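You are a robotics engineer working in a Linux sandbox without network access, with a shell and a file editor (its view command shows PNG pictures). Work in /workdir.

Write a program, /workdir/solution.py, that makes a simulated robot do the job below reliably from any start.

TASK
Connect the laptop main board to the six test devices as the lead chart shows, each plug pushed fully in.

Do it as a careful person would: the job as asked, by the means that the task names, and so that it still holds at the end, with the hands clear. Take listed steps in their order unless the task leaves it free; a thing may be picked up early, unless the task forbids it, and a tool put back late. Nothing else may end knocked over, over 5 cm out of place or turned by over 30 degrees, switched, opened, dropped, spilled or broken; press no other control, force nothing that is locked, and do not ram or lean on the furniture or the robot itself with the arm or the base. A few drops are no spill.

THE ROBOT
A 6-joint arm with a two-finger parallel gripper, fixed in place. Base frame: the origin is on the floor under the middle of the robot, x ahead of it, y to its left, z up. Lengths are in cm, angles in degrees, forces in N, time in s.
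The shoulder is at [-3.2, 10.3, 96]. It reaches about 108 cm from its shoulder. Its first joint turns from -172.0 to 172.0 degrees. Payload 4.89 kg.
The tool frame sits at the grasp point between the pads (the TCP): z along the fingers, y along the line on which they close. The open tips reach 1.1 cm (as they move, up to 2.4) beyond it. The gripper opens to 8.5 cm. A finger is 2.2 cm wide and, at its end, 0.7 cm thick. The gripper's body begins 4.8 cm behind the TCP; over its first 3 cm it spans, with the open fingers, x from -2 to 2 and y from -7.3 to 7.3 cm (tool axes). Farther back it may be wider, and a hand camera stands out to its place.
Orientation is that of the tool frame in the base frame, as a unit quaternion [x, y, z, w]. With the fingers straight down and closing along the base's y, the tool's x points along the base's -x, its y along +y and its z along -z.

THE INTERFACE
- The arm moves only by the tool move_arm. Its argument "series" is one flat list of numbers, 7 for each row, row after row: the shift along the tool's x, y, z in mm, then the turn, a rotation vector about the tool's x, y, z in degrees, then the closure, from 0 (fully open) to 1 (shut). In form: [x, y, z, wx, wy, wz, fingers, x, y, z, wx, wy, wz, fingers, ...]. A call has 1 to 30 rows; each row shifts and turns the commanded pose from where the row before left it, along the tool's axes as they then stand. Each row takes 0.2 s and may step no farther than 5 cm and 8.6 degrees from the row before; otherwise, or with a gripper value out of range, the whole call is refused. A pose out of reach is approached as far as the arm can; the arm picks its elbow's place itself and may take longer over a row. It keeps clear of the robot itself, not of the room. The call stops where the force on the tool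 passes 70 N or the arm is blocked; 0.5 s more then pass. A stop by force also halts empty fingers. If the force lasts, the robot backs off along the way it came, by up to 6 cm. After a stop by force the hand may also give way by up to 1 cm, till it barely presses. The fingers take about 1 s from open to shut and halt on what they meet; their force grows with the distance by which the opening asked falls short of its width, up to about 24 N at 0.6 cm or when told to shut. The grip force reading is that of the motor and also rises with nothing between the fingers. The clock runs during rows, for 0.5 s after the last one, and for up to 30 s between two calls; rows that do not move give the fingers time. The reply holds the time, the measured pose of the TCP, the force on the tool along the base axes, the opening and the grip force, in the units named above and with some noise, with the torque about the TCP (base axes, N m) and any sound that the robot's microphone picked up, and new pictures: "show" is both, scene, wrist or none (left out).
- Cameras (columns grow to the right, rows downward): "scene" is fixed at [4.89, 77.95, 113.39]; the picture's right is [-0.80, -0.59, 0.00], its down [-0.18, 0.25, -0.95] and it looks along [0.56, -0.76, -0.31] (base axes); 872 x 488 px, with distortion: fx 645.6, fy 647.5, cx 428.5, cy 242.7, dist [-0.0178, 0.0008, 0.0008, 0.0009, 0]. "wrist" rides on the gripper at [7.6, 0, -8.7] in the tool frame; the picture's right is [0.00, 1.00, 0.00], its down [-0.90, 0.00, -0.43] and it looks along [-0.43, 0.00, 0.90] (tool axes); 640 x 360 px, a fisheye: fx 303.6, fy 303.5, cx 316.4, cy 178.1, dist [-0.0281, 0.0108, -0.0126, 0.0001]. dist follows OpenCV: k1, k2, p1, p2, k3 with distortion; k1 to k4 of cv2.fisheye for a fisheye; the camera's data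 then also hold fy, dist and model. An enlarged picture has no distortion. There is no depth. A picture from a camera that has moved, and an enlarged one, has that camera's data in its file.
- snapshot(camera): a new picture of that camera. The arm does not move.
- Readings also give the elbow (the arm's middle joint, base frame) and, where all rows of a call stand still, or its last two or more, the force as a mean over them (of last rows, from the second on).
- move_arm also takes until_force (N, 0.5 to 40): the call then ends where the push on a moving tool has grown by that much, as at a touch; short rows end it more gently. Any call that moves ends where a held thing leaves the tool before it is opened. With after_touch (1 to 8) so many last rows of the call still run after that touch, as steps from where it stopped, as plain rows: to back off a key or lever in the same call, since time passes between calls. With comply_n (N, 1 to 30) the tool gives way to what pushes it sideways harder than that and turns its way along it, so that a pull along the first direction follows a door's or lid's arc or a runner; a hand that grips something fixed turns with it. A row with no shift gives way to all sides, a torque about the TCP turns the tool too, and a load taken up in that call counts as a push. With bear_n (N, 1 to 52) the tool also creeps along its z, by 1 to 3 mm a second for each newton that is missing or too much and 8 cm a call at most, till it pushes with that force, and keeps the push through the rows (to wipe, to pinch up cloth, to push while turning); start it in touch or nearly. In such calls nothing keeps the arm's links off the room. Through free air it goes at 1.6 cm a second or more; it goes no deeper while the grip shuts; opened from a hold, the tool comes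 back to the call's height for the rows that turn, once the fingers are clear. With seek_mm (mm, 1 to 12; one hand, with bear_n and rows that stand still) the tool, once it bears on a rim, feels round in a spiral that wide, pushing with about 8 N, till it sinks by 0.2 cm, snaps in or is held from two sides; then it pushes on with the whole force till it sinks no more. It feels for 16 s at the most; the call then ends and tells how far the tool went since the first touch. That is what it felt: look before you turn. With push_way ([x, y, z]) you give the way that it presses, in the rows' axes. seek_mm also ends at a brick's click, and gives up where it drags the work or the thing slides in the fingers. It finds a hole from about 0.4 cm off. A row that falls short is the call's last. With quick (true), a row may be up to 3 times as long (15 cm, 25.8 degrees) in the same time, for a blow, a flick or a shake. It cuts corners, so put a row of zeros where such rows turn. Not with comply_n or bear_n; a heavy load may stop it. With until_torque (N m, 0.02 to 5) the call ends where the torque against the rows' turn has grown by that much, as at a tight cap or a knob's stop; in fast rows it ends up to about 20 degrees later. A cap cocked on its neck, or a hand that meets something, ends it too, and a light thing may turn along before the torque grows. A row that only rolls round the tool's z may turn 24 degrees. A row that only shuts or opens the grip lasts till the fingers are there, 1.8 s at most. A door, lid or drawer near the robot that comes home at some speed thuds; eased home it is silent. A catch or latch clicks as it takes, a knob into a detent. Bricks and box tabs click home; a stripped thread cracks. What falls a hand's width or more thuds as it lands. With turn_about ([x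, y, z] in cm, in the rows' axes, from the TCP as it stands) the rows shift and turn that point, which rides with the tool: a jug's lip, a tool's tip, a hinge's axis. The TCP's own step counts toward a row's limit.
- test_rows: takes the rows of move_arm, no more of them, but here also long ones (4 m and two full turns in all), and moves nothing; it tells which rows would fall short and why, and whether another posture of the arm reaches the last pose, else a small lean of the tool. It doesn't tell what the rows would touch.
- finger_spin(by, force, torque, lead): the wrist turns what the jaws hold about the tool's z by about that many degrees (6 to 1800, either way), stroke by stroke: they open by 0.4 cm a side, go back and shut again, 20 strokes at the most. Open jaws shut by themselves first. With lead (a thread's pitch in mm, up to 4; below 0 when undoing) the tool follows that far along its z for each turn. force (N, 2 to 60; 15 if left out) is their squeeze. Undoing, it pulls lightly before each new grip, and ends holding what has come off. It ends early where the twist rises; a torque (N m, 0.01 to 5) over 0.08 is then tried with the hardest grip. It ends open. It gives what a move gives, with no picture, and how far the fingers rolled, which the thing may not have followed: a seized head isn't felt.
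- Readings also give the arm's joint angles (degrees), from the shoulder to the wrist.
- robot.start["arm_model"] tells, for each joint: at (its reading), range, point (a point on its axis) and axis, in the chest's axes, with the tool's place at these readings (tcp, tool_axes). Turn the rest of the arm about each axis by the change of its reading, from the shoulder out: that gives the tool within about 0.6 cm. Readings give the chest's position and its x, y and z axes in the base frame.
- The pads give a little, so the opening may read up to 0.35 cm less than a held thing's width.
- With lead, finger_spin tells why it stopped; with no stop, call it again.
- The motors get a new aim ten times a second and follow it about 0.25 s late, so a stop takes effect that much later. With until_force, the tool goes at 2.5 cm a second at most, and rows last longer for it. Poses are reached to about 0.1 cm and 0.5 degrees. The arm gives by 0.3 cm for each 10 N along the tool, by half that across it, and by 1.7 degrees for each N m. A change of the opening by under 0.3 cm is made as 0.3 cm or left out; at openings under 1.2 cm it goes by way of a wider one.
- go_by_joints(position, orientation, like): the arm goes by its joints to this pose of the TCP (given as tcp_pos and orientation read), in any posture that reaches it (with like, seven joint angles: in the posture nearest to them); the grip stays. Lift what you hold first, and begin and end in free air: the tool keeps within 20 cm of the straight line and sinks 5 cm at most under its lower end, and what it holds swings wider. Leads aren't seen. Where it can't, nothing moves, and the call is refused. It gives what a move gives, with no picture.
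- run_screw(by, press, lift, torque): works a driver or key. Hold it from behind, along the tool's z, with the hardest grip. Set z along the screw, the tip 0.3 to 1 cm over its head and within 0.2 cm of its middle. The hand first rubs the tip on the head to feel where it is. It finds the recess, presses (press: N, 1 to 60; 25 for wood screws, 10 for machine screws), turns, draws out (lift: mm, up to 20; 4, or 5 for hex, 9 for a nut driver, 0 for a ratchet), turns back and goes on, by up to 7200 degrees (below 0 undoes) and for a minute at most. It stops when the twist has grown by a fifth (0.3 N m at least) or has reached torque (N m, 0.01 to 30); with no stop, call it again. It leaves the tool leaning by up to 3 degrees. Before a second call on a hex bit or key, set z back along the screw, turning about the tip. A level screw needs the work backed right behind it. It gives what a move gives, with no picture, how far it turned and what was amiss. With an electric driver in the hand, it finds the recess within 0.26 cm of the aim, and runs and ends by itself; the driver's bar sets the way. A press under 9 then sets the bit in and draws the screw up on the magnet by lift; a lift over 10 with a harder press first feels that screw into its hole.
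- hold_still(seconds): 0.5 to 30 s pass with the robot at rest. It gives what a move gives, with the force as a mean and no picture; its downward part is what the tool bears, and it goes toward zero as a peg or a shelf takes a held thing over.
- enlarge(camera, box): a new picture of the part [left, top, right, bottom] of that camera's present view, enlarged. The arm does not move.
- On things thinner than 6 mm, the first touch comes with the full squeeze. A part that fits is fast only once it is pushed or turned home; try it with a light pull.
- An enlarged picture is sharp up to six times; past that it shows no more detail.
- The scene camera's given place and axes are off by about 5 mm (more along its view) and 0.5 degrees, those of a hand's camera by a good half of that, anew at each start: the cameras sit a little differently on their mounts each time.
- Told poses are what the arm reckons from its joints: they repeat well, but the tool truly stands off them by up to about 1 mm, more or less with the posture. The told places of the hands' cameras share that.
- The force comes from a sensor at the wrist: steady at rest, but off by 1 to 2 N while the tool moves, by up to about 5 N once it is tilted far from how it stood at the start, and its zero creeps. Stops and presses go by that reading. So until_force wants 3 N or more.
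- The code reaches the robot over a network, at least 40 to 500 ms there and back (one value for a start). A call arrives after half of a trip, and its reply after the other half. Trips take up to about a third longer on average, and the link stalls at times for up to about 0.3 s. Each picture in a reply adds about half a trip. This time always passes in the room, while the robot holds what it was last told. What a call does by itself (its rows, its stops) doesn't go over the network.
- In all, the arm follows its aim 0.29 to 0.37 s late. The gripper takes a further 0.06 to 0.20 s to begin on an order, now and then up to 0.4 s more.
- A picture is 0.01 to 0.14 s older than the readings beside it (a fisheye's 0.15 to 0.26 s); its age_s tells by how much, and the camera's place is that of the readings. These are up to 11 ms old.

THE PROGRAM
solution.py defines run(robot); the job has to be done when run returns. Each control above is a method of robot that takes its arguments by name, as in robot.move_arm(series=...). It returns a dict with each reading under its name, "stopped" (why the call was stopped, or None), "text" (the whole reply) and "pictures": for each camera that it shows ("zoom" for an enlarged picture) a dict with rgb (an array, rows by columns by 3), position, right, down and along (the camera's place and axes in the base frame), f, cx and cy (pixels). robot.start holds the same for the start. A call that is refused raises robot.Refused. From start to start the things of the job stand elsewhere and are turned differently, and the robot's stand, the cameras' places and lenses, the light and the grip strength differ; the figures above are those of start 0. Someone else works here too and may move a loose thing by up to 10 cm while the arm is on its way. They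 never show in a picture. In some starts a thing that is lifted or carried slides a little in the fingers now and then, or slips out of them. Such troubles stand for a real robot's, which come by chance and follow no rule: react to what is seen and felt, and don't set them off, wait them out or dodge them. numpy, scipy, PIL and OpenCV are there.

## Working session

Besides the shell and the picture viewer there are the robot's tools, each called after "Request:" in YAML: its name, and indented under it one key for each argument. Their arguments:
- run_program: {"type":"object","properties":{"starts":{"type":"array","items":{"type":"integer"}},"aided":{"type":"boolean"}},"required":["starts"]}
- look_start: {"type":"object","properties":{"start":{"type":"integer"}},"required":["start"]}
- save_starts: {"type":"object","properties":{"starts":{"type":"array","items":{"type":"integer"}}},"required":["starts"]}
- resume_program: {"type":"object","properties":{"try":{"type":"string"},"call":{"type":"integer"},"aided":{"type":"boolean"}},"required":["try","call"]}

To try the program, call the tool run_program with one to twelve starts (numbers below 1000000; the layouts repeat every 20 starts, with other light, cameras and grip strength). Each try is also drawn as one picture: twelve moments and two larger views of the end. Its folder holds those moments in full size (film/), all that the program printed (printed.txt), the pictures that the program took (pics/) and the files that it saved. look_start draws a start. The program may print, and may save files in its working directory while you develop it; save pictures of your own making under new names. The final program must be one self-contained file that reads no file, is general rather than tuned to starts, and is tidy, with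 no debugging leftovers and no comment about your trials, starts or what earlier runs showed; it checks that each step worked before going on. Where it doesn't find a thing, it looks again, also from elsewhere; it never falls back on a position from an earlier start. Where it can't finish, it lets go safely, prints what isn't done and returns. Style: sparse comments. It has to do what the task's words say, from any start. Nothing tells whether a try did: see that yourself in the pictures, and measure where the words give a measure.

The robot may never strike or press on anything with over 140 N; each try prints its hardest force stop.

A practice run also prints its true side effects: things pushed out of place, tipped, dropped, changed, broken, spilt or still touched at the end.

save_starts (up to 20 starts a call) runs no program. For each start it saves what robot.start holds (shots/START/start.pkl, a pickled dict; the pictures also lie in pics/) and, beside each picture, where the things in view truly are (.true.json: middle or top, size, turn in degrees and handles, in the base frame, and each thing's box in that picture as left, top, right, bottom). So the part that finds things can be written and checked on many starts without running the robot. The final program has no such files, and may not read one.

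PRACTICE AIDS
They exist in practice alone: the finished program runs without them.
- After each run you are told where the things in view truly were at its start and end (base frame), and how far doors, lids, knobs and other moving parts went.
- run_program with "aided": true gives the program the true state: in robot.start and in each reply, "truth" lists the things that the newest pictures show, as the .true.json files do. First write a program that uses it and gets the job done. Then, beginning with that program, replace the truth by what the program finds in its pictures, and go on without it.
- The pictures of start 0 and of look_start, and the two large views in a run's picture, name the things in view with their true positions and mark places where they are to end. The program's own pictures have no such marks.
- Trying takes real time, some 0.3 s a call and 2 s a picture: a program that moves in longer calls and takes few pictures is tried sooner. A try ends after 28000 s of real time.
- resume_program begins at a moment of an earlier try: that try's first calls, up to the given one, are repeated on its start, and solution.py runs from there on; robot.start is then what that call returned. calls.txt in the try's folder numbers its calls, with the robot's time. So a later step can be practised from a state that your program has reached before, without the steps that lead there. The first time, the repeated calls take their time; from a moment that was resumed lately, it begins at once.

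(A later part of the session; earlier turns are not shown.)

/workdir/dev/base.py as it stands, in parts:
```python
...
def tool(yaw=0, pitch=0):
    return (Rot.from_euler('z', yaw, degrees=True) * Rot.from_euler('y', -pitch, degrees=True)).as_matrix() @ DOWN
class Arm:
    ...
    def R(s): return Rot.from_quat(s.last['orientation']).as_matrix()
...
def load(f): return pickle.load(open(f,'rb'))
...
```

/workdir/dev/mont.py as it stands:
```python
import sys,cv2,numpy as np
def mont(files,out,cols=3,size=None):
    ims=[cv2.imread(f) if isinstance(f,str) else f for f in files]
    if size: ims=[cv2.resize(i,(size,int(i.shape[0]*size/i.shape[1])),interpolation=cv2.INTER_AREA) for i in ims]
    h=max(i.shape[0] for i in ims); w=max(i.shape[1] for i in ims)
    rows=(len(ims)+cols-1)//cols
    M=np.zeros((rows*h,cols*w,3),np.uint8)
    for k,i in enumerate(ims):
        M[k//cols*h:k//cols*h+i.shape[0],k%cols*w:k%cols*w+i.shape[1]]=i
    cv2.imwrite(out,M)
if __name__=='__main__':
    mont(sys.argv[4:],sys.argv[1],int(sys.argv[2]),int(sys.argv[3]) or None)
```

View /workdir/v/a.png

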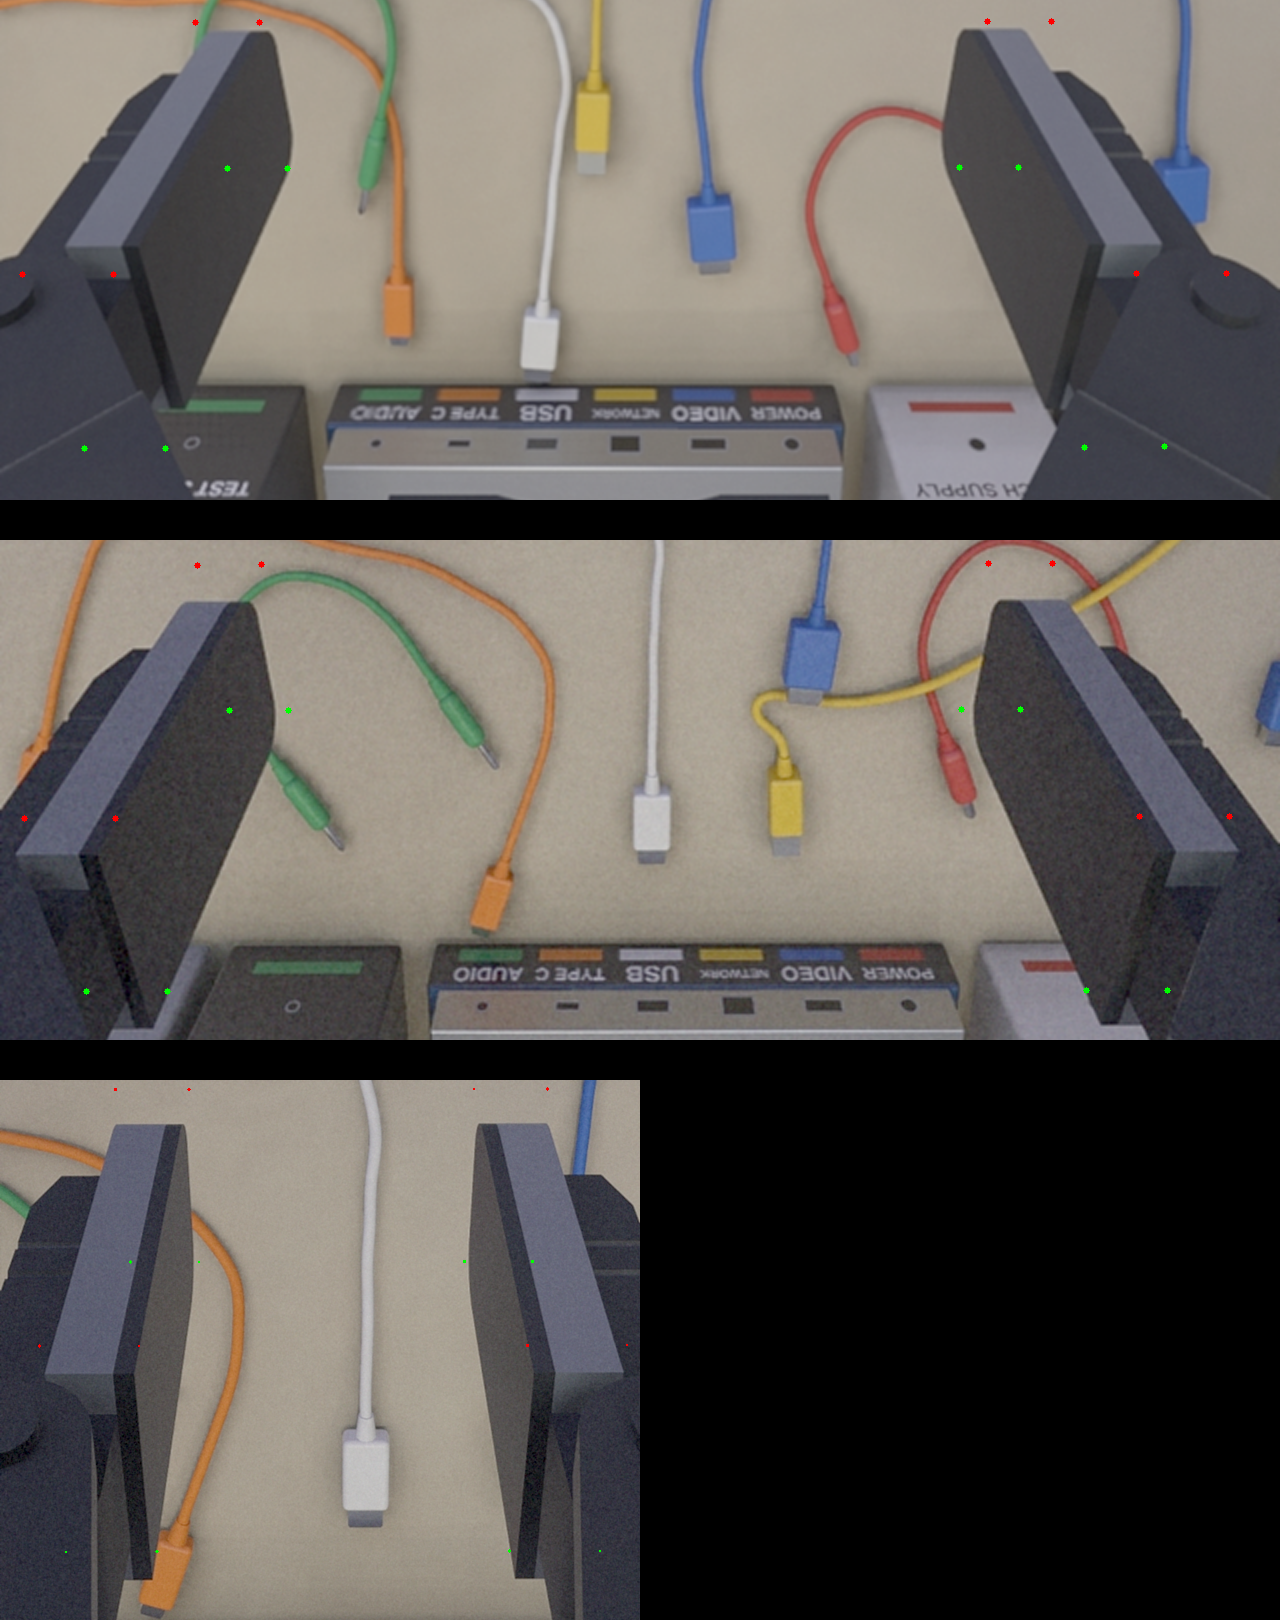

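```bash
cd /workdir; cat > dev/p1_vision.py <<'EOF'
"""Connect the laptop main board to the six test devices as the lead chart shows."""
from dataclasses import dataclass

import cv2
import numpy as np
from scipy.spatial.transform import Rotation

UP = np.array([0.0, 0.0, 1.0])


@dataclass(frozen=True)
class Lead:
    """One row of the lead chart, with the sizes (cm) of its plugs and sockets."""
    colour: str
    port: str
    device: str
    hue: float
    width: float
    height: float
    nose: float
    round: bool
    hole: tuple


CHART = [
    Lead('red', 'POWER', 'BENCH SUPPLY', -2, 1.1, 1.1, 0.95, True, (0.67, 0.67)),
    Lead('blue', 'VIDEO', 'TEST MONITOR', 224, 2.0, 1.1, 0.9, False, (1.54, 0.57)),
    Lead('yellow', 'NETWORK', 'NETWORK HUB', 51, 1.4, 1.3, 1.3, False, (1.32, 0.92)),
    Lead('white', 'USB', 'DISK DOCK', None, 1.6, 0.9, 0.9, False, (1.34, 0.57)),
    Lead('orange', 'TYPE C', 'LOAD TESTER', 24, 1.3, 0.8, 0.65, False, (0.97, 0.37)),
    Lead('green', 'AUDIO', 'TEST SPEAKER', 148, 0.9, 0.9, 1.4, True, (0.47, 0.47)),
]
BODY, BOOT, CABLE = 2.8, 0.8, 0.4
PORT_PITCH, PORT_HEIGHT = 3.63, 3.65
# Colour bar under a socket: width, height, distance below the socket.
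BOARD_BAR, DEVICE_BAR = (2.83, 0.65, 2.8), (4.6, 0.62, 2.14)
BENCH_GUESS = 74.0


# ---------------------------------------------------------------- geometry

def turn(yaw=0.0, pitch=0.0, roll=0.0):
    """Axes of a thing whose x points ahead; a positive pitch raises its x."""
    return Rotation.from_euler('ZYX', [yaw, -pitch, roll], degrees=True).as_matrix()


def angles(R):
    yaw, pitch, roll = Rotation.from_matrix(R).as_euler('ZYX', degrees=True)
    return yaw, -pitch, roll


def between(A, B):
    return np.degrees(Rotation.from_matrix(A.T @ B).magnitude())


def hand(R, lean):
    """Tool axes that straddle a thing with axes R, the fingers leaning ahead."""
    return R @ turn(pitch=lean) @ np.diag([-1.0, 1.0, -1.0])


@dataclass
class Pose:
    p: np.ndarray
    R: np.ndarray

    def __call__(self, local):
        return self.p + np.asarray(local) @ self.R.T

    def local(self, world):
        return (np.asarray(world) - self.p) @ self.R

    def __mul__(self, other):
        return Pose(self(other.p), self.R @ other.R)

    def inverse(self):
        return Pose(-self.p @ self.R, self.R.T)

    def nudged(self, step):
        return Pose(self(step[:3]), self.R @ Rotation.from_rotvec(step[3:], degrees=True).as_matrix())


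# ---------------------------------------------------------------- pictures

class View:
    """A picture with its camera; colours are scaled so that the bench is grey."""

    def __init__(self, picture, mount=(0, 0, 0), balance=(1, 1, 1)):
        self.data = picture
        self.axes = np.array([picture['right'], picture['down'], picture['along']], float)
        self.origin = np.array(picture['position'], float) + np.asarray(mount) @ self.axes
        self.rgb = picture['rgb'].astype(np.float32) / np.float32(balance)

    def project(self, points):
        c = self.data
        x, y, z = np.moveaxis((np.asarray(points, float) - self.origin) @ self.axes.T, -1, 0)
        if c.get('model') == 'fisheye':
            r = np.hypot(x, y) + 1e-9
            t = np.arctan2(r, z)
            scale = t * np.polyval([*c['dist'][3::-1], 1], t * t) / r
            scale = np.where(t < 1.02, scale, 1e3)
        else:
            scale = 1 / np.maximum(z, 1e-3)
        return np.stack([c['cx'] + c['f'] * x * scale, c['cy'] + c.get('fy', c['f']) * y * scale], -1)

    def inside(self, uv, margin=2):
        h, w = self.rgb.shape[:2]
        return (uv > margin).all(-1) & (uv < [w - 1 - margin, h - 1 - margin]).all(-1)

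    def sample(self, image, points):
        return pick(image, self.project(points))


def pick(image, uv):
    grid = np.ascontiguousarray(uv, np.float32).reshape(-1, uv.shape[-2], 2)
    out = cv2.remap(image, grid, None, cv2.INTER_LINEAR, borderMode=cv2.BORDER_CONSTANT)
    return out.reshape(uv.shape[:-1] + image.shape[2:])


def blur(image, sigma):
    return cv2.GaussianBlur(image, (0, 0), sigma)


def ramp(x, low, high):
    return np.clip((x - low) / (high - low), 0, 1).astype(np.float32)


def grid(first, second):
    return np.stack(np.meshgrid(first, second, indexing='ij'), -1)


def chroma(rgb):
    r, g, b = np.moveaxis(rgb, -1, 0)
    return r - (g + b) / 2, 0.866 * (g - b)


def ink(rgb, lead):
    """How strongly each pixel shows the lead's colour; nearly linear across an edge."""
    a, b = chroma(rgb)
    if lead.hue is None:
        return (rgb[..., 2] - np.maximum(np.hypot(a, b) - 0.3 * rgb.max(-1), 0)).astype(np.float32)
    c, s = np.cos(np.radians(lead.hue)), np.sin(np.radians(lead.hue))
    strict = 1.8 if lead.hue < 90 else 0.7
    return np.maximum(a * c + b * s - strict * np.abs(b * c - a * s), 0).astype(np.float32)


def likeness(rgb, lead, ground=1.0):
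    """0 to 1 for each pixel: is it the lead's colour? ground is the brightness around."""
    top = rgb.max(-1)
    a, b = chroma(rgb)
    saturation = np.hypot(a, b) / (top + 0.1)
    if lead.hue is None:
        return ramp(rgb[..., 2] / ground, 1.15, 1.4) * ramp(saturation, 0.42, 0.32)
    off = np.abs((np.degrees(np.arctan2(b, a)) - lead.hue + 180) % 360 - 180)
    spread = 13 if lead.hue < 90 else 28
    return ramp(saturation, 0.25, 0.45) * ramp(off, 1.2 * spread, 0.8 * spread)


def find_edges(field, uv, normals, reach):
    """Offsets along the normals to where the field falls most steeply, and by how much."""
    steps = np.linspace(-reach - 1, reach + 1, 2 * int(reach) + 3)
    line = uv[:, None] + steps[:, None] * normals[:, None]
    side = normals[:, None, ::-1] * [1, -1]
    profile = sum(pick(field, line + k * side) for k in (-2, 0, 2)) / 3
    fall = profile[:, :-2] - profile[:, 2:]
    near = np.exp(-0.5 * (steps[1:-1] / reach) ** 2)
    k = np.clip(np.argmax(fall * near, 1), 1, fall.shape[1] - 2)
    a, b, c = (fall[np.arange(len(k)), k + j] for j in (-1, 0, 1))
    shift = np.clip(0.5 * (a - c) / np.minimum(a - 2 * b + c, -1e-6), -1, 1)
    return steps[k + 1] + shift * (steps[1] - steps[0]), b


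def fit_outline(view, outline, start, sigma, reaches, prior=None):
    """Move a pose until its outline lies on the picture's edges.

    outline(pose) gives parts (field, local points, outward normals in the picture);
    sigma is how far (cm, degrees) the pose may be from the prior.
    Returns the pose and the share of the outline that found its edge."""
    pose, prior = start, prior or start
    stiffness = 1 / np.square(sigma)
    for reach in reaches:
        points, normals, offsets, trust = [], [], [], []
        for field, local, normal in outline(pose):
            uv = view.project(pose(local))
            offset, fall = find_edges(blur(field, max(1.0, reach / 10)), uv, normal, reach)
            strong = ramp(fall / max(np.percentile(fall, 70), 1e-3), 0.1, 0.35) * (fall > 0.004)
            points.append(local), normals.append(normal), offsets.append(offset)
            trust.append(strong * view.inside(uv))
        points, normals, offsets, trust = map(np.concatenate, (points, normals, offsets, trust))
        uv = view.project(pose(points))
        J = np.stack([((view.project(pose.nudged(step)(points)) - uv) * normals).sum(1) / 0.01
                      for step in 0.01 * np.eye(6)], 1)
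        drift = np.r_[pose.local(prior.p), Rotation.from_matrix(pose.R.T @ prior.R).as_rotvec(degrees=True)]
        step = np.zeros(6)
        noise = max(0.8, reach / 5)
        for scale in noise * np.array([5, 3, 2, 1.5, 1.5, 1.5]):
            weight = trust / (1 + ((offsets - J @ step) / scale) ** 2) ** 2 * 25 / (len(trust) * noise ** 2)
            step = np.linalg.solve((J.T * weight) @ J + np.diag(stiffness),
                                   (J.T * weight) @ offsets + stiffness * drift)
        pose = pose.nudged(step)
    return pose, float(np.mean(trust * (np.abs(offsets - J @ step) < 2.0)))


def polyline(view, pose, corners, spacing):
    """Points along straight pieces, with the normals to their left in the picture."""
    corners = np.asarray(corners, float)
    points, normals = [], []
    for a, b in zip(corners[:-1], corners[1:]):
        n = max(1, int(np.linalg.norm(b - a) / spacing))
        points.append(a + (np.arange(n)[:, None] + 0.5) / n * (b - a))
        du, dv = np.diff(view.project(pose([a, b])), axis=0)[0]
        normals.append(np.tile([dv, -du], (n, 1)) / max(np.hypot(du, dv), 1e-9))
    return np.concatenate(points), np.concatenate(normals)


def outward(view, pose, points, normals, centre):
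    away = view.project(pose(points)) - view.project(pose(centre))
    return normals * np.sign((away * normals).sum(1))[:, None]
EOF
cat > /tmp/t.py <<'EOF'
import sys; sys.path.insert(0,'dev')
from p1_vision import *
import pickle
from scipy.optimize import least_squares
np.set_printoptions(precision=3,suppress=True,linewidth=150)
# joint fit of the pad shape and the camera offsets
def lines(q,w=8.52,tip=1.1):
    t,c,e,L,x1=q
    out=[]
    for s in (-1,1):
        h=w/2
        out+=[('A',[[-1.1,s*h,tip-1.0],[-1.1,s*h,tip-2.2]],[0,s*(h+.3),tip-2],-1),
              ('D',[[.6,s*h,tip],[-.6,s*h,tip]],[0,s*(h+.3),tip-2],-1),
              ('C',[[x1,s*(h+.1),tip-c],[x1,s*(h+t-.1),tip-c]],[1.1,s*(h+.3),tip-2],-1),
              ('B',[[1.1,s*(h+t),tip-.7],[1.1,s*(h+t),tip-1.2]],[1.1,s*(h+.3),tip-1],-1),
              ('B2',[[1.1,s*(h+t),tip-2],[1.1,s*(h+t),tip-3.6]],[1.1,s*(h+.3),tip-2.5],1),
              ('E',[[1.1,s*(h+e),tip-.8],[1.1,s*(h+e),tip-3.6]],[1.1,s*(h+.5),tip-2],1),
              ('F',[[1.1,s*(h+e+.05),tip-L],[1.1,s*(h+t-.05),tip-L]],[1.1,s*(h+.4),tip-2],1)]
    return out
data=[]
for i in (2,5,9,13,15,16,17,19):
    p=pickle.load(open(f'runs/005_start{i}/f0.pkl','rb')); data.append((i,p,Pose(p['tcp'],p['R'])))
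q=np.array([.72,.15,.2,3.75,1.0]); M=np.zeros((len(data),3))
def pts(q,v,T):
    o=[]
    for n,c,cen,sg in lines(q):
        c=np.array(c); P=c[0]+np.linspace(0,1,8)[:,None]*(c[1]-c[0])
        _,N=polyline(v,T,c,100); N=outward(v,T,P,np.tile(N,(8,1)),cen)
        o.append((n,P,N,sg))
    return o
for reach in (25,25,15,10,6,4,3):
    obs=[]
    for k,(i,p,T) in enumerate(data):
        v=View(p,M[k]); g=blur(np.log(v.rgb.mean(-1)+20),max(1,reach/10))
        o=[]
        for n,P,N,sg in pts(q,v,T):
            uv=v.project(T(P)); off,f=find_edges(g*sg,uv,N,reach); o.append((uv+off[:,None]*N,N))
        obs.append(o)
    def res(x):
        r=[]
        for k,(i,p,T) in enumerate(data):
            v=View({**p,'rgb':p['rgb'][:2,:2]},x[5+3*k:8+3*k])
            for (n,P,_,sg),(uv,N) in zip(pts(x[:5],v,T),obs[k]): r.append(((v.project(T(P))-uv)*N).sum(1))
        return np.r_[np.concatenate(r),(x[4]-1.0)*100]
    s=least_squares(res,np.r_[q,M.ravel()],loss='cauchy',f_scale=max(1,reach/4),max_nfev=8)
    q=s.x[:5]; M=s.x[5:].reshape(-1,3)
print(q);print(M,M.mean(0))
r=s.fun[:-1].reshape(len(data),14,8)
print([l[0] for l in lines(q)]); print(np.median(r,2).round(1))
EOF
python3 /tmp/t.py
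```

```text
[0.649 0.218 0.14  3.754 1.   ]
[[-0.281 -0.38   0.275]
 [-0.05   0.144 -0.182]
 [-0.147  0.091  0.412]
 [ 0.053  0.071 -0.177]
 [ 0.004 -0.163  0.299]
 [ 0.107 -0.11  -0.537]
 [ 0.192 -0.303 -0.364]
 [ 0.09   0.013 -0.608]] [-0.004 -0.08  -0.11 ]
['A', 'D', 'C', 'B', 'B2', 'E', 'F', 'A', 'D', 'C', 'B', 'B2', 'E', 'F']
[[-0.1 -1.2 -0.9  0.6 -0.6  0.1  1.1  0.3  0.2  0.5 -1.5  0.1 -0.4 -0. ]
 [-0.  -0.  -0.2  0.3 -0.3 -0.1  0.8 -0.   0.3  0.6  0.3 -0.3 -0.1 -0.3]
 [ 0.1 -0.1 -0.3 -0.4  0.1 -0.   0.1 -0.1  0.1  0.   0.2 -0.   0.  -0.2]
 [-0.1  0.  -0.2  0.1 -0.   0.1  0.1 -0.1 -0.1  0.3  0.2 -0.1  0.1 -0. ]
 [ 0.   0.4  0.1  0.2  0.1 -0.1 -0.3 -0.  -0.3 -0.2  0.3 -0.2  0.2  0.4]
 [ 0.  -0.3 -0.8  0.2 -0.1  0.   0.8 -0.1  0.2  0.4  0.2  0.1 -0.  -1.1]
 [ 0.1  0.2 -0.1  0.1  0.2  0.  -0.  -0.2 -0.2  0.1  0.3 -0.2  0.3  0.1]
 [-0.  -0.1  0.2  0.3 -0.1  0.  -0.1  0.3  0.1 -0.6  0.1  0.  -0.2  0.1]]
```

```bash
cd /workdir; cat > dev/p2_find.py <<'EOF'


# ---------------------------------------------------------------- the hand camera's mount

def pad_outline(view, tool, half):
    """Edges of the open finger pads, as (1 if brighter inside else -1, points, normals)."""
    tip, parts = 1.1, []
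    for sign, a, b, inner in [
            (-1, (-1.1, 0, -1.0), (-1.1, 0, -2.2), (0, 0.3, -2)),
            (-1, (0.6, 0, 0), (-0.6, 0, 0), (0, 0.3, -2)),
            (-1, (1.0, 0.1, -0.14), (1.0, 0.55, -0.14), (1.1, 0.3, -2)),
            (-1, (1.1, 0.65, -0.7), (1.1, 0.65, -1.2), (1.1, 0.3, -1)),
            (1, (1.1, 0.65, -2.0), (1.1, 0.65, -3.6), (1.1, 0.3, -2.5)),
            (1, (1.1, 0.218, -0.8), (1.1, 0.218, -3.6), (1.1, 0.5, -2)),
            (1, (1.1, 0.27, -3.75), (1.1, 0.6, -3.75), (1.1, 0.4, -2))]:
        for side in (-1, 1):
            a_, b_, inner_ = (np.array([a, b, inner]) + [0, half, tip]) * [1, side, 1]
            points, normals = polyline(view, tool, [a_, b_], np.linalg.norm(a_ - b_) / 6.5)
            parts.append((sign, points, outward(view, tool, points, normals, inner_)))
    return parts


def find_mount(view, tool, width):
    """How far the camera sits from its told place (camera axes), from the open fingers."""
    light = np.log(view.rgb.mean(-1) + 0.12)
    parts = pad_outline(view, tool, width / 2)
    points = tool(np.concatenate([p for _, p, _ in parts]))
    normals = np.concatenate([n * sign for sign, _, n in parts])
    across, deep = np.arange(-1, 1.01, 0.07), np.arange(-1.4, 1.41, 0.14)
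    shifts = np.stack(np.meshgrid(across, across, deep), -1).reshape(-1, 3) @ view.axes
    uv = view.project(points + shifts[:, None])
    soft = blur(light, 2.5)
    fall = pick(soft, uv - 3 * normals) - pick(soft, uv + 3 * normals)
    start = Pose(tool.p + shifts[np.argmax(np.tanh(fall / 0.2).mean(1))], tool.R)
    pose, share = fit_outline(view, lambda _: [(sign * light, p, n) for sign, p, n in parts],
                              start, [1, 1, 1, 0.01, 0.01, 0.01], (6, 4, 3))
    return view.axes @ (tool.p - pose.p), share


# ---------------------------------------------------------------- the board and the devices

def board_offset(lead):
    return (2.5 - CHART.index(lead)) * PORT_PITCH


def find_board(view, bench):
    """The middle of the board's front edge on the bench, by its row of six colour bars."""
    cell, best = 0.2, (0, None)
    fields = [likeness(blur(view.rgb, 0.7), lead, 0.55) for lead in CHART]
    dark = ramp(view.rgb.max(-1), 0.62, 0.42)
    centre = np.array([75.0, 12.0, bench + PORT_HEIGHT - BOARD_BAR[2]])
    cells = grid(np.arange(-40, 40, cell), np.arange(-60, 60, cell))
    for yaw in np.arange(-24, 25, 2):
        R = turn(yaw)
        uv = view.project(centre + cells @ R[:, :2].T)
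        shade = pick(dark, uv)
        score = 0
        for lead, field in zip(CHART, fields):
            bar = cv2.blur(pick(field, uv), (13, 1))
            gaps = np.roll(shade, 9, 1) + np.roll(shade, -9, 1)
            score = score + np.roll(bar * (0.2 + 0.4 * gaps), -round(board_offset(lead) / cell), 1) / 6
        score = blur(score, 1.0)
        k = np.unravel_index(np.argmax(score), score.shape)
        if score[k] > best[0]:
            p = centre + R[:, :2] @ cells[k]
            best = (float(score[k]), Pose(np.array([p[0], p[1], bench]), R))
    return best


def find_bar(view, row, lead, bar, along):
    """Best place of a colour bar in the row's front plane, within the span 'along'."""
    cell = 0.1
    level = PORT_HEIGHT - bar[2]
    pad = bar[0] / 2 + 0.6
    cells = grid(np.arange(level - 1.8, level + 1.8, cell), np.arange(along[0] - pad, along[1] + pad, cell))
    points = row(np.stack([0 * cells[..., 0], cells[..., 1], cells[..., 0]], -1))
    image = view.sample(likeness(blur(view.rgb, 0.8), lead, 0.5), points)
    w, h = round(bar[0] / cell), round(bar[1] / cell)
    shape = np.full((h + 8, w + 8), -1.0, np.float32)
    shape[1:-1, 1:-1] = -0.5
    shape[4:-4, 4:-4] = 1
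    shape = np.where(shape > 0, 1 / (w * h), shape / -shape[shape < 0].sum()).astype(np.float32)
    score = cv2.matchTemplate(image, shape, cv2.TM_CCORR)
    i, j = np.unravel_index(np.argmax(score), score.shape)
    z, y = cells[i, j] + cell * np.array([h + 7, w + 7]) / 2
    return float(score[i, j]), Pose(row([0, y, z + bar[2]]), row.R)


def fit_socket(view, start, lead, bar):
    """A socket's pose (x into it), from its colour bar and the edge of its hole."""
    def box(w, h, z):
        return [[0, w / 2, z + h / 2], [0, -w / 2, z + h / 2], [0, -w / 2, z - h / 2],
                [0, w / 2, z - h / 2], [0, w / 2, z + h / 2]]

    def part(field, corners, centre, spacing, pose):
        points, normals = polyline(view, pose, corners, spacing)
        return field, points, outward(view, pose, points, normals, centre)

    colour, dark = ink(blur(view.rgb, 0.7), lead), -view.rgb.mean(-1)
    arc = np.linspace(0, 2 * np.pi, 25)
    ring = np.stack([0 * arc, np.cos(arc), np.sin(arc)], 1) * lead.hole[0] / 2
    hole = ring if lead.round else box(*lead.hole, 0)

    def bar_only(pose):
        corners, centre = box(bar[0], bar[1], -bar[2]), [0, 0, -bar[2]]
        return [part(colour, corners[k:k + 2], centre, (0.2, 0.06)[k % 2], pose) for k in range(4)]

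    def both(pose):
        return bar_only(pose) + [part(dark, hole, [0, 0, 0], 0.08, pose)]

    sigma = [0.7, 0.7, 0.7, 0.3, 0.05, 0.3]
    pose, _ = fit_outline(view, bar_only, start, sigma, (20, 12, 6))
    return fit_outline(view, both, pose, sigma, (7, 4, 3), start)


# ---------------------------------------------------------------- plugs

def body_points(lead):
    if lead.round:
        r = 0.3
        bend, arc = np.linspace(0, np.pi / 2, 6), np.linspace(0, 2 * np.pi, 36, endpoint=False)
        return np.array([[end * (BODY / 2 - r + r * np.sin(b)), rho * np.cos(a), rho * np.sin(a)]
                         for end in (-1, 1) for b in bend for a in arc
                         for rho in [lead.width / 2 - r + r * np.cos(b)]])
    r = 0.2
    arc = np.linspace(0, np.pi / 2, 6)
    octant = np.array([[np.sin(b), np.cos(b) * np.cos(a), np.cos(b) * np.sin(a)] for a in arc for b in arc])
    corner = np.array([BODY, lead.width, lead.height]) / 2 - r + r * octant
    return np.concatenate([corner * [x, y, z] for x in (-1, 1) for y in (-1, 1) for z in (-1, 1)])


def plug_outline(view, pose, points):
    """The body's silhouette, less the stretch where the boot leaves it."""
    uv = view.project(pose(points))
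    hull = cv2.convexHull(uv.astype(np.float32), returnPoints=False)[:, 0]
    hull = np.r_[hull, hull[0]]
    sides = np.diff(uv[hull], axis=0)
    ends = np.r_[0, np.cumsum(np.hypot(*sides.T))]
    at = (np.arange(90) + 0.5) / 90 * ends[-1]
    k = np.searchsorted(ends, at) - 1
    share = ((at - ends[k]) / (ends[k + 1] - ends[k]))[:, None]
    local = points[hull[k]] * (1 - share) + points[hull[k + 1]] * share
    normals = sides[k][:, ::-1] * [1, -1] / np.hypot(*sides[k].T)[:, None]
    normals = outward(view, pose, local, normals, [0, 0, 0])
    boot = [[x, rho * np.cos(a), rho * np.sin(a)] for x, rho in ((-BODY / 2, 0.4), (-BODY / 2 - 2, 0.33))
            for a in np.linspace(0, 2 * np.pi, 12)]
    boot = cv2.convexHull(view.project(pose(boot)).astype(np.float32))
    clear = [cv2.pointPolygonTest(boot, tuple(p), False) < 0 for p in view.project(pose(local))]
    return local[clear], normals[clear]


def fit_plug(view, start, lead, sigma, reaches=(22, 16, 10, 6, 4, 3), prior=None):
    """A plug's pose: the middle of its body, x towards its nose."""
    colour, points = ink(blur(view.rgb, 1.0), lead), body_points(lead)
    return fit_outline(view, lambda pose: [(colour, *plug_outline(view, pose, points))],
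                       start, sigma, reaches, prior)


class Plan:
    """A view redrawn from above on a level plane, in the axes of a frame."""
    CELL = 0.1

    def __init__(self, view, frame, xs, ys):
        self.view, self.frame, self.corner = view, frame, np.array([xs[0], ys[0]])
        self.cells = grid(np.arange(*xs, self.CELL), np.arange(*ys, self.CELL))
        uv = view.project(frame(np.dstack([self.cells, 0 * self.cells[..., 0]])))
        self.seen = view.inside(uv)
        self.rgb = blur(pick(blur(view.rgb, 0.8), uv), 0.6)
        blue = np.where(self.seen, self.rgb[..., 2], 1)
        ground = cv2.medianBlur(np.clip(blue * 100, 0, 255).astype(np.uint8), 61) / np.float32(100)
        self.ground = np.maximum(ground, 0.75)
        self.maps = {lead: likeness(self.rgb, lead, self.ground) for lead in CHART}

    def at(self, image, xy):
        return pick(image, ((xy - self.corner) / self.CELL)[..., ::-1])

    def match(self, lead, places, yaws):
        half = lead.width / 2
        along = np.linspace(-1.15, 1.15, 7)
        flank = np.linspace(0.29, half - 0.1, 2)
        groups = [grid(along, flank), grid(along, -flank), grid(along, [0]),
                  grid(np.linspace(-3.2, -1.7, 5), [0]),
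                  grid(np.linspace(-1.2, 1.2, 5), [-half - 0.35, half + 0.35]),
                  grid([-2.0], [-half - 0.1, -0.6, 0.6, half + 0.1]),
                  grid([1.85, 2.9, 3.3], [-0.15, 0.15])]
        groups = [g.reshape(-1, 2) for g in groups]
        turned = np.array([np.concatenate(groups) @ turn(yaw)[:2, :2].T for yaw in yaws])
        values = self.at(self.maps[lead], places[:, None, None] + turned)
        left, right, core, tail, sides, back, front = (
            v.mean(-1) for v in np.split(values, np.cumsum([len(g) for g in groups])[:-1], -1))
        score = (0.55 * np.minimum(left, right) + 0.2 * core + 0.25 * tail
                 - 0.4 * sides - 0.2 * back - 0.3 * front)
        i, j = np.unravel_index(np.argmax(score), score.shape)
        return float(score[i, j]), places[i], yaws[j]

    def plugs(self, lead):
        """(score, pose) of whatever looks like this lead's plug, best first."""
        blobs, found = blur(self.maps[lead], 3.5), []
        wide, near = np.arange(-1.4, 1.5, 0.2), np.arange(-0.2, 0.21, 0.05)
        for _ in range(8):
            k = np.unravel_index(np.argmax(blobs), blobs.shape)
            if blobs[k] < 0.45:
                break
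            blobs[np.linalg.norm(self.cells - self.cells[k], axis=-1) < 1.6] = 0
            _, xy, yaw = self.match(lead, self.cells[k] + grid(wide, wide).reshape(-1, 2), np.arange(-180, 180, 10))
            score, xy, yaw = self.match(lead, xy + grid(near, near).reshape(-1, 2), yaw + np.arange(-10, 11, 2))
            found.append((score, self.frame * Pose(np.r_[xy, 0], turn(yaw))))
        return distinct([f for f in found if f[0] > 0.45])


def distinct(found, gap=1.3):
    kept = []
    for score, pose in sorted(found, key=lambda f: -f[0]):
        if all(np.any(np.abs(other.local(pose.p)[:2]) > [2.5, gap]) for _, other in kept):
            kept.append((score, pose))
    return kept
EOF
cat > dev/dbg.py <<'EOF'
def overlay(view, pose, parts, name=None):
    im = np.ascontiguousarray((255*(view.data['rgb'][..., ::-1]/255.)**.75).astype(np.uint8))
    for pts in parts:
        for u, v in view.project(pose(pts)):
            if abs(u)<5000 and abs(v)<5000: cv2.circle(im, (int(round(u*16)), int(round(v*16))), 20, (255, 0, 255), -1, cv2.LINE_AA, 4)
    if name: cv2.imwrite(name, im)
    return im
EOF
cat dev/p1_vision.py dev/p2_find.py dev/dbg.py > dev/lib.py
cat > /tmp/t.py <<'EOF'
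import sys,time; sys.path.insert(0,'dev')
from lib import *
import pickle, truth
np.set_printoptions(precision=2,suppress=True,linewidth=150)
L=lambda f: pickle.load(open(f,'rb'))
for i in (2,5,9,13,15,16,17,19):
    D=f'runs/005_start{i}/'
    z=L(D+'z0.pkl'); bal=np.median(z['rgb'][150:260].reshape(-1,3),0)
    p=L(D+'f0.pkl'); t=time.time()
    m,sh=find_mount(View(p,balance=bal),Pose(p['tcp'],p['R']),8.52); t1=time.time()
    w=View(L(D+'w0.pkl'),m,bal)
    s,row=find_board(View(z,m,bal),74); t2=time.time()
    s2,row2=find_board(w,74)
    print(i,bal,m,round(sh,2),'board',round(s,2),row.p,round(angles(row.R)[0]),round(s2,2),row2.p,round(angles(row2.R)[0]),round(t1-t,1),round(t2-t1,1))
    pl=Plan(View(p,m,bal),Pose(row.p+[0,0,.6],row.R),(-28,-.3),(-45,45))
    tr=truth.plugs(i); o=[]
    for lead in CHART:
        for sc,ps in pl.plugs(lead):
            T=[q for q in tr if q[0]==lead.colour]
            if T:
                q=min(T,key=lambda q:np.linalg.norm(ps.p-q[1])); c=np.array(q[1])+turn(q[2])[:,0]*(2.2-q[3][2]/2)
                o.append(f'{lead.colour[0]} {sc:.2f} {(ps.p-c)[:2]} {angles(ps.R)[0]-q[2]:.0f}')
            else: o.append(f'g {sc:.2f} {ps.p[:2]} {angles(ps.R)[0]:.0f}')
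    print('   ',' | '.join(o))
EOF
python3 /tmp/t.py
```

```text
2 [141. 120. 105.] [-0.29 -0.39  0.28] 0.7 board 0.72 [74.4  7.2 74. ] 0 0.45 [74.2  7.  74. ] 0 0.3 0.8
    r 0.99 [0.25 0.12] 3 | r 0.94 [0.05 0.17] 1 | b 1.00 [0.3  0.13] 2 | b 1.00 [0.15 0.08] -0 | b 0.53 [-9.75  3.08] 188 | b 0.48 [-3.5   1.33] 188 | y 1.00 [ 0.35 -0.01] -1 | y 0.46 [-16.41 -11.64] 85 | w 0.63 [0.1  0.01] -2 | o 1.00 [0.05 0.15] -1 | g 0.74 [69.6  -2.05] -6 | g 0.62 [70.6   5.85] -6
5 [132. 118. 113.] [-0.05  0.14 -0.18] 0.77 board 0.78 [74.  22.2 74. ] 0 0.63 [74.  22.2 74. ] 0 0.2 0.7
    r 0.99 [0.05 0.05] 0 | b 1.00 [0.05 0.05] 3 | b 0.49 [-14.25   3.3 ] -85 | b 0.48 [-14.9   8.2] 87 | y 1.00 [0.05 0.12] 0 | w 0.94 [0.05 0.06] 2 | o 1.00 [-0.2   0.19] -1 | o 0.96 [-0.2   0.04] 1 | g 0.70 [66.15  0.7 ] 16 | g 0.65 [63.85  8.3 ] 16
9 [110.  99.  89.] [-0.15  0.09  0.41] 0.83 board 0.84 [79.  17.2 74. ] 0 0.71 [78.8 17.4 74. ] 0 0.2 0.8
    r 0.99 [-0.02  0.05] 2 | r 0.97 [-0.02 -0.05] 0 | b 1.00 [-0.05 -0.01] 1 | b 0.51 [-12.75   5.69] -79 | b 0.51 [-11.45   3.19] 161 | b 0.50 [-12.85   8.34] -93 | y 1.00 [0.1  0.08] 1 | y 0.52 [-16.9  -17.17] 81 | y 0.50 [-20.7   12.43] 93 | w 0.92 [-0.15 -0.01] 2 | w 0.52 [ 9.25 13.29] 0 | o 1.00 [-0.2   0.13] -2 | o 0.99 [-0.1   0.03] 0 | o 0.58 [-4.35 -0.87] -176 | g 0.83 [70.15 -4.1 ] -4 | g 0.73 [71.05  3.8 ] -4
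13 [145. 119.  97.] [ 0.05  0.07 -0.18] 0.8 board 0.79 [79.  17.2 74. ] 0 0.61 [79.  17.2 74. ] 0 0.2 0.8
    r 1.00 [-0.06  0.01] 1 | r 0.93 [-0.66  0.21] 1 | r 0.58 [-4.96  1.56] 21 | b 1.00 [0. 0.] 0 | y 1.00 [0.3  0.01] 1 | w 0.94 [-0.   -0.04] 0 | o 1.00 [0.01 0.09] -1 | o 0.99 [-0.09  0.04] -0 | g 0.65 [64.5   1.85] 4 | g 0.61 [63.95  9.8 ] 4
15 [113. 103.  92.] [ 0.01 -0.17  0.3 ] 0.8 board 0.87 [88.8 16.8 74. ] 0 0.75 [88.6 16.8 74. ] 0 0.3 0.9
    r 0.97 [-0.16 -0.21] 1 | b 1.00 [-0.1  -0.21] 2 | b 0.51 [ 0.45 -1.06] 14 | b 0.50 [-11.95   2.09] 160 | y 1.00 [ 0.15 -0.19] 1 | y 0.59 [-4.   -1.04] -165 | y 0.56 [-5.85  6.11] 107 | y 0.56 [-4.85  2.81] -77 | y 0.49 [-10.8   13.41] -45 | w 0.99 [ 0.1 -0.2] 0 | w 0.50 [-8.6 11.1] 128 | w 0.47 [-1.05 14.3 ] -150 | o 1.00 [-0.05 -0.17] 0 | o 0.61 [-2.2   0.53] 0 | o 0.53 [-15.9   -1.77] 90 | g 0.79 [77.05  7.2 ] 30 | g 0.76 [81.1   0.35] 30
16 [159. 143. 119.] [ 0.11 -0.13 -0.52] 0.77 board 0.61 [73.8 22.2 74. ] 0 0.46 [73.8 22.2 74. ] 0 0.2 0.8
    r 1.00 [-0.05  0.04] 3 | r 0.99 [-0.05  0.04] 3 | r 0.52 [-5.8  -0.11] -177 | b 1.00 [-0.06  0.12] 1 | b 0.51 [-7.46  5.27] 179 | y 1.00 [-0.    0.03] 2 | w 0.84 [-0.05  0.1 ] 2 | o 1.00 [-0.35  0.22] -0 | o 0.99 [-0.25 -0.03] 2 | g 0.57 [62.9   5.95] -6 | g 0.50 [64.   13.85] -4
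17 [127. 111.  95.] [ 0.19 -0.31 -0.37] 0.78 board 0.81 [83.8  7.  74. ] 0 0.63 [83.8  7.  74. ] 0 0.2 0.8
    r 0.98 [ 0.04 -0.16] -2 | r 0.97 [-0.01 -0.16] 0 | b 0.98 [ 0.25 -0.1 ] -2 | y 1.00 [ 0.15 -0.12] 0 | y 0.97 [-0.05 -0.08] 0 | y 0.53 [-8.15 -0.88] -182 | y 0.48 [-3.95 -0.53] -170 | w 0.90 [ 0.1 -0.2] -1 | w 0.73 [ 10.35 -11.35] 149 | w 0.47 [12.25 10.95] -40 | o 1.00 [-0.13 -0.04] 0 | o 0.52 [-13.38   2.06] 68 | o 0.51 [-4.48  2.46] 24 | o 0.50 [-7.73  3.11] 202 | g 0.45 [ 78.35 -12.55] -8
19 [134. 123. 109.] [ 0.09  0.01 -0.61] 0.82 board 0.84 [88.8 12.4 74. ] 0 0.66 [88.4 12.2 74. ] 0 0.2 0.8
    r 0.96 [-0.16  0.18] -1 | b 0.99 [-0.   0.2] 1 | b 0.82 [-0.6  0.2] 1 | y 1.00 [-0.1   0.24] 0 | w 0.99 [-0.15  0.25] 1 | o 1.00 [-0.35  0.41] 1 | o 0.55 [-8.75  0.76] 181 | o 0.53 [-13.7   -1.74] 71 | o 0.51 [-14.7   -4.24] -109 | g 0.63 [76.75  3.4 ] -14
```

```bash
cd /workdir; cat > /tmp/t.py <<'EOF'
import sys,time; sys.path.insert(0,'dev')
from lib import *
from mont import mont
import pickle, truth
np.set_printoptions(precision=2,suppress=True,linewidth=150)
L=lambda f: pickle.load(open(f,'rb'))
C={l.colour[:3]:l for l in CHART}
D='runs/003_start0/'
g=L(D+'t_grn.pkl'); bal=np.median(g['rgb'][:300].reshape(-1,3),0); print(bal)
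m,sh=find_mount(View(g,balance=bal),Pose(g['tcp'],g['R']),8.52); print(m,sh)
ims=[]
for n,(P,yaw) in {'whi':([62.6,5.3,74.45],-12),'yel':([62.1,9.5,74.65],-4),'blu':([62.2,13.1,74.55],-1),'red':([62.2,18.6,74.55],-2),'ora':([65.6,-.5,74.4],-11)}.items():
    v=View(L(D+f't_{n}.pkl'),m,bal); lead=C[n]
    st=Pose(np.array(P)+turn(yaw)[:,0]*(.4-lead.nose/2),turn(yaw))
    t=time.time()
    ps,sh=fit_plug(v,st,lead,[.5,.5,.5,8,8,8]); print(n,st.local(ps.p),np.array(angles(ps.R)),sh,time.time()-t)
    ims.append(overlay(v,ps,[plug_outline(v,ps,body_points(lead))[0]])[100:540,150:490])
v=View(L('runs/002_start0/c3.pkl'),m,bal); lead=C['gre']
pl=Plan(v,Pose(np.array([69,7,74.45]),np.eye(3)),(-20,0),(-25,0))
sc,st=pl.plugs(lead)[0]; print(sc,st.p,angles(st.R))
c=pl.at(pl.rgb,pl.frame.local(st.p)[None,:2])[0]; a,b=chroma(c); print(c,np.degrees(np.arctan2(b,a)),np.hypot(a,b)/(c.max()+.1))
ps,sh=fit_plug(v,st,lead,[.5,.5,.5,8,8,8]); print(ps.p,np.array(angles(ps.R)),sh)
ims.append(cv2.resize(overlay(v,ps,[plug_outline(v,ps,body_points(lead))[0],[[1.4+1.4,0,0]]])[60:280,230:400],None,fx=2,fy=2))
D='runs/008_start0/'
for n in ('ora','yel','blu','red','blu2','ora2'):
  for k in ('grip','near'):
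    p=L(D+f'{n}_{k}.pkl'); v=View(p,m,bal); lead=C[n[:3]]; T=Pose(p['tcp'],p['R'])
    st=T*Pose(np.array([-.1,0,2.45]),hand(np.eye(3),20).T)
    ps,sh=fit_plug(v,st,lead,[.4,.1,.4,1,8,1]); print(n,k,T.local(ps.p),ps.p,np.array(angles(ps.R)),sh)
    if k=='near': ims.append(overlay(v,ps,[plug_outline(v,ps,body_points(lead))[0]])[100:540,150:490])
mont(ims,'v/a.png',6)
EOF
python3 /tmp/t.py
```

```text
[152. 140. 137.]
[0.04 0.07 0.18] 0.75
whi [ 0.01 -0.03  0.04] [-11.34  -2.69  -0.1 ] 0.9355723261833191 0.03766965866088867
yel [ 0.08  0.02 -0.07] [-4.17  1.29  0.07] 1.0 0.030055999755859375
blu [ 0.1   0.09 -0.03] [-1.06  0.05  0.2 ] 1.0 0.027788877487182617
red [0.1  0.14 0.03] [-1.51 -2.35  0.54] 0.9367088675498962 0.03151679039001465
ora [ 0.23  0.02 -0.2 ] [-11.45   1.41   1.05] 1.0 0.028133869171142578
0.8809201121330261 [56.15 -8.   74.45] (np.float64(15.999999999999996), np.float64(-0.0), np.float64(0.0))
[0.24 0.63 0.42] 146.99283 0.46042952
[56.3  -7.97 74.35] [14.82 -5.73 -0.73] 1.0
ora grip [-0.25 -0.01  2.88] [66.09 -0.62 74.21] [-10.96   2.33  -0.12] 0.6639472842216492
ora near [-0.29 -0.    2.87] [66.42  1.69 77.52] [-0.15  2.29 -0.52] 0.6284235715866089
yel grip [-0.6  -0.01  2.91] [62.56  9.44 74.21] [-4.15  7.19  0.07] 0.7475115060806274
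yel near [-0.64  0.03  2.93] [66.03  8.91 77.23] [-0.41  7.53  0.54] 0.7875000238418579
blu grip [-0.71 -0.01  2.93] [62.89 13.12 74.19] [-0.96  5.39 -0.15] 0.7884868383407593
blu near [-0.71 -0.    2.95] [66.45 12.54 77.29] [ 0.01  5.22 -0.17] 0.7776069045066833
red grip [-0.93  0.03  3.37] [63.19 18.48 73.91] [-1.92  9.66 -0.07] 0.7272727489471436
red near [-0.96  0.03  3.38] [66.68 16.02 77.  ] [0.09 9.96 0.14] 0.8311688303947449
blu2 grip [-0.58 -0.01  2.88] [63.19 33.35 74.24] [-1.74  4.87 -0.36] 0.6738556027412415
blu2 near [-0.39 -0.    2.53] [66.05 32.7  77.65] [0.11 2.37 0.31] 0.6373969316482544
ora2 grip [-0.67 -0.01  3.34] [ 62.55 -20.66  73.83] [-11.5    5.56  -0.33] 0.7848101258277893
ora2 near [-0.66  0.01  3.24] [ 66.71 -18.73  77.13] [-0.49  4.98  0.13] 0.7540543675422668
```

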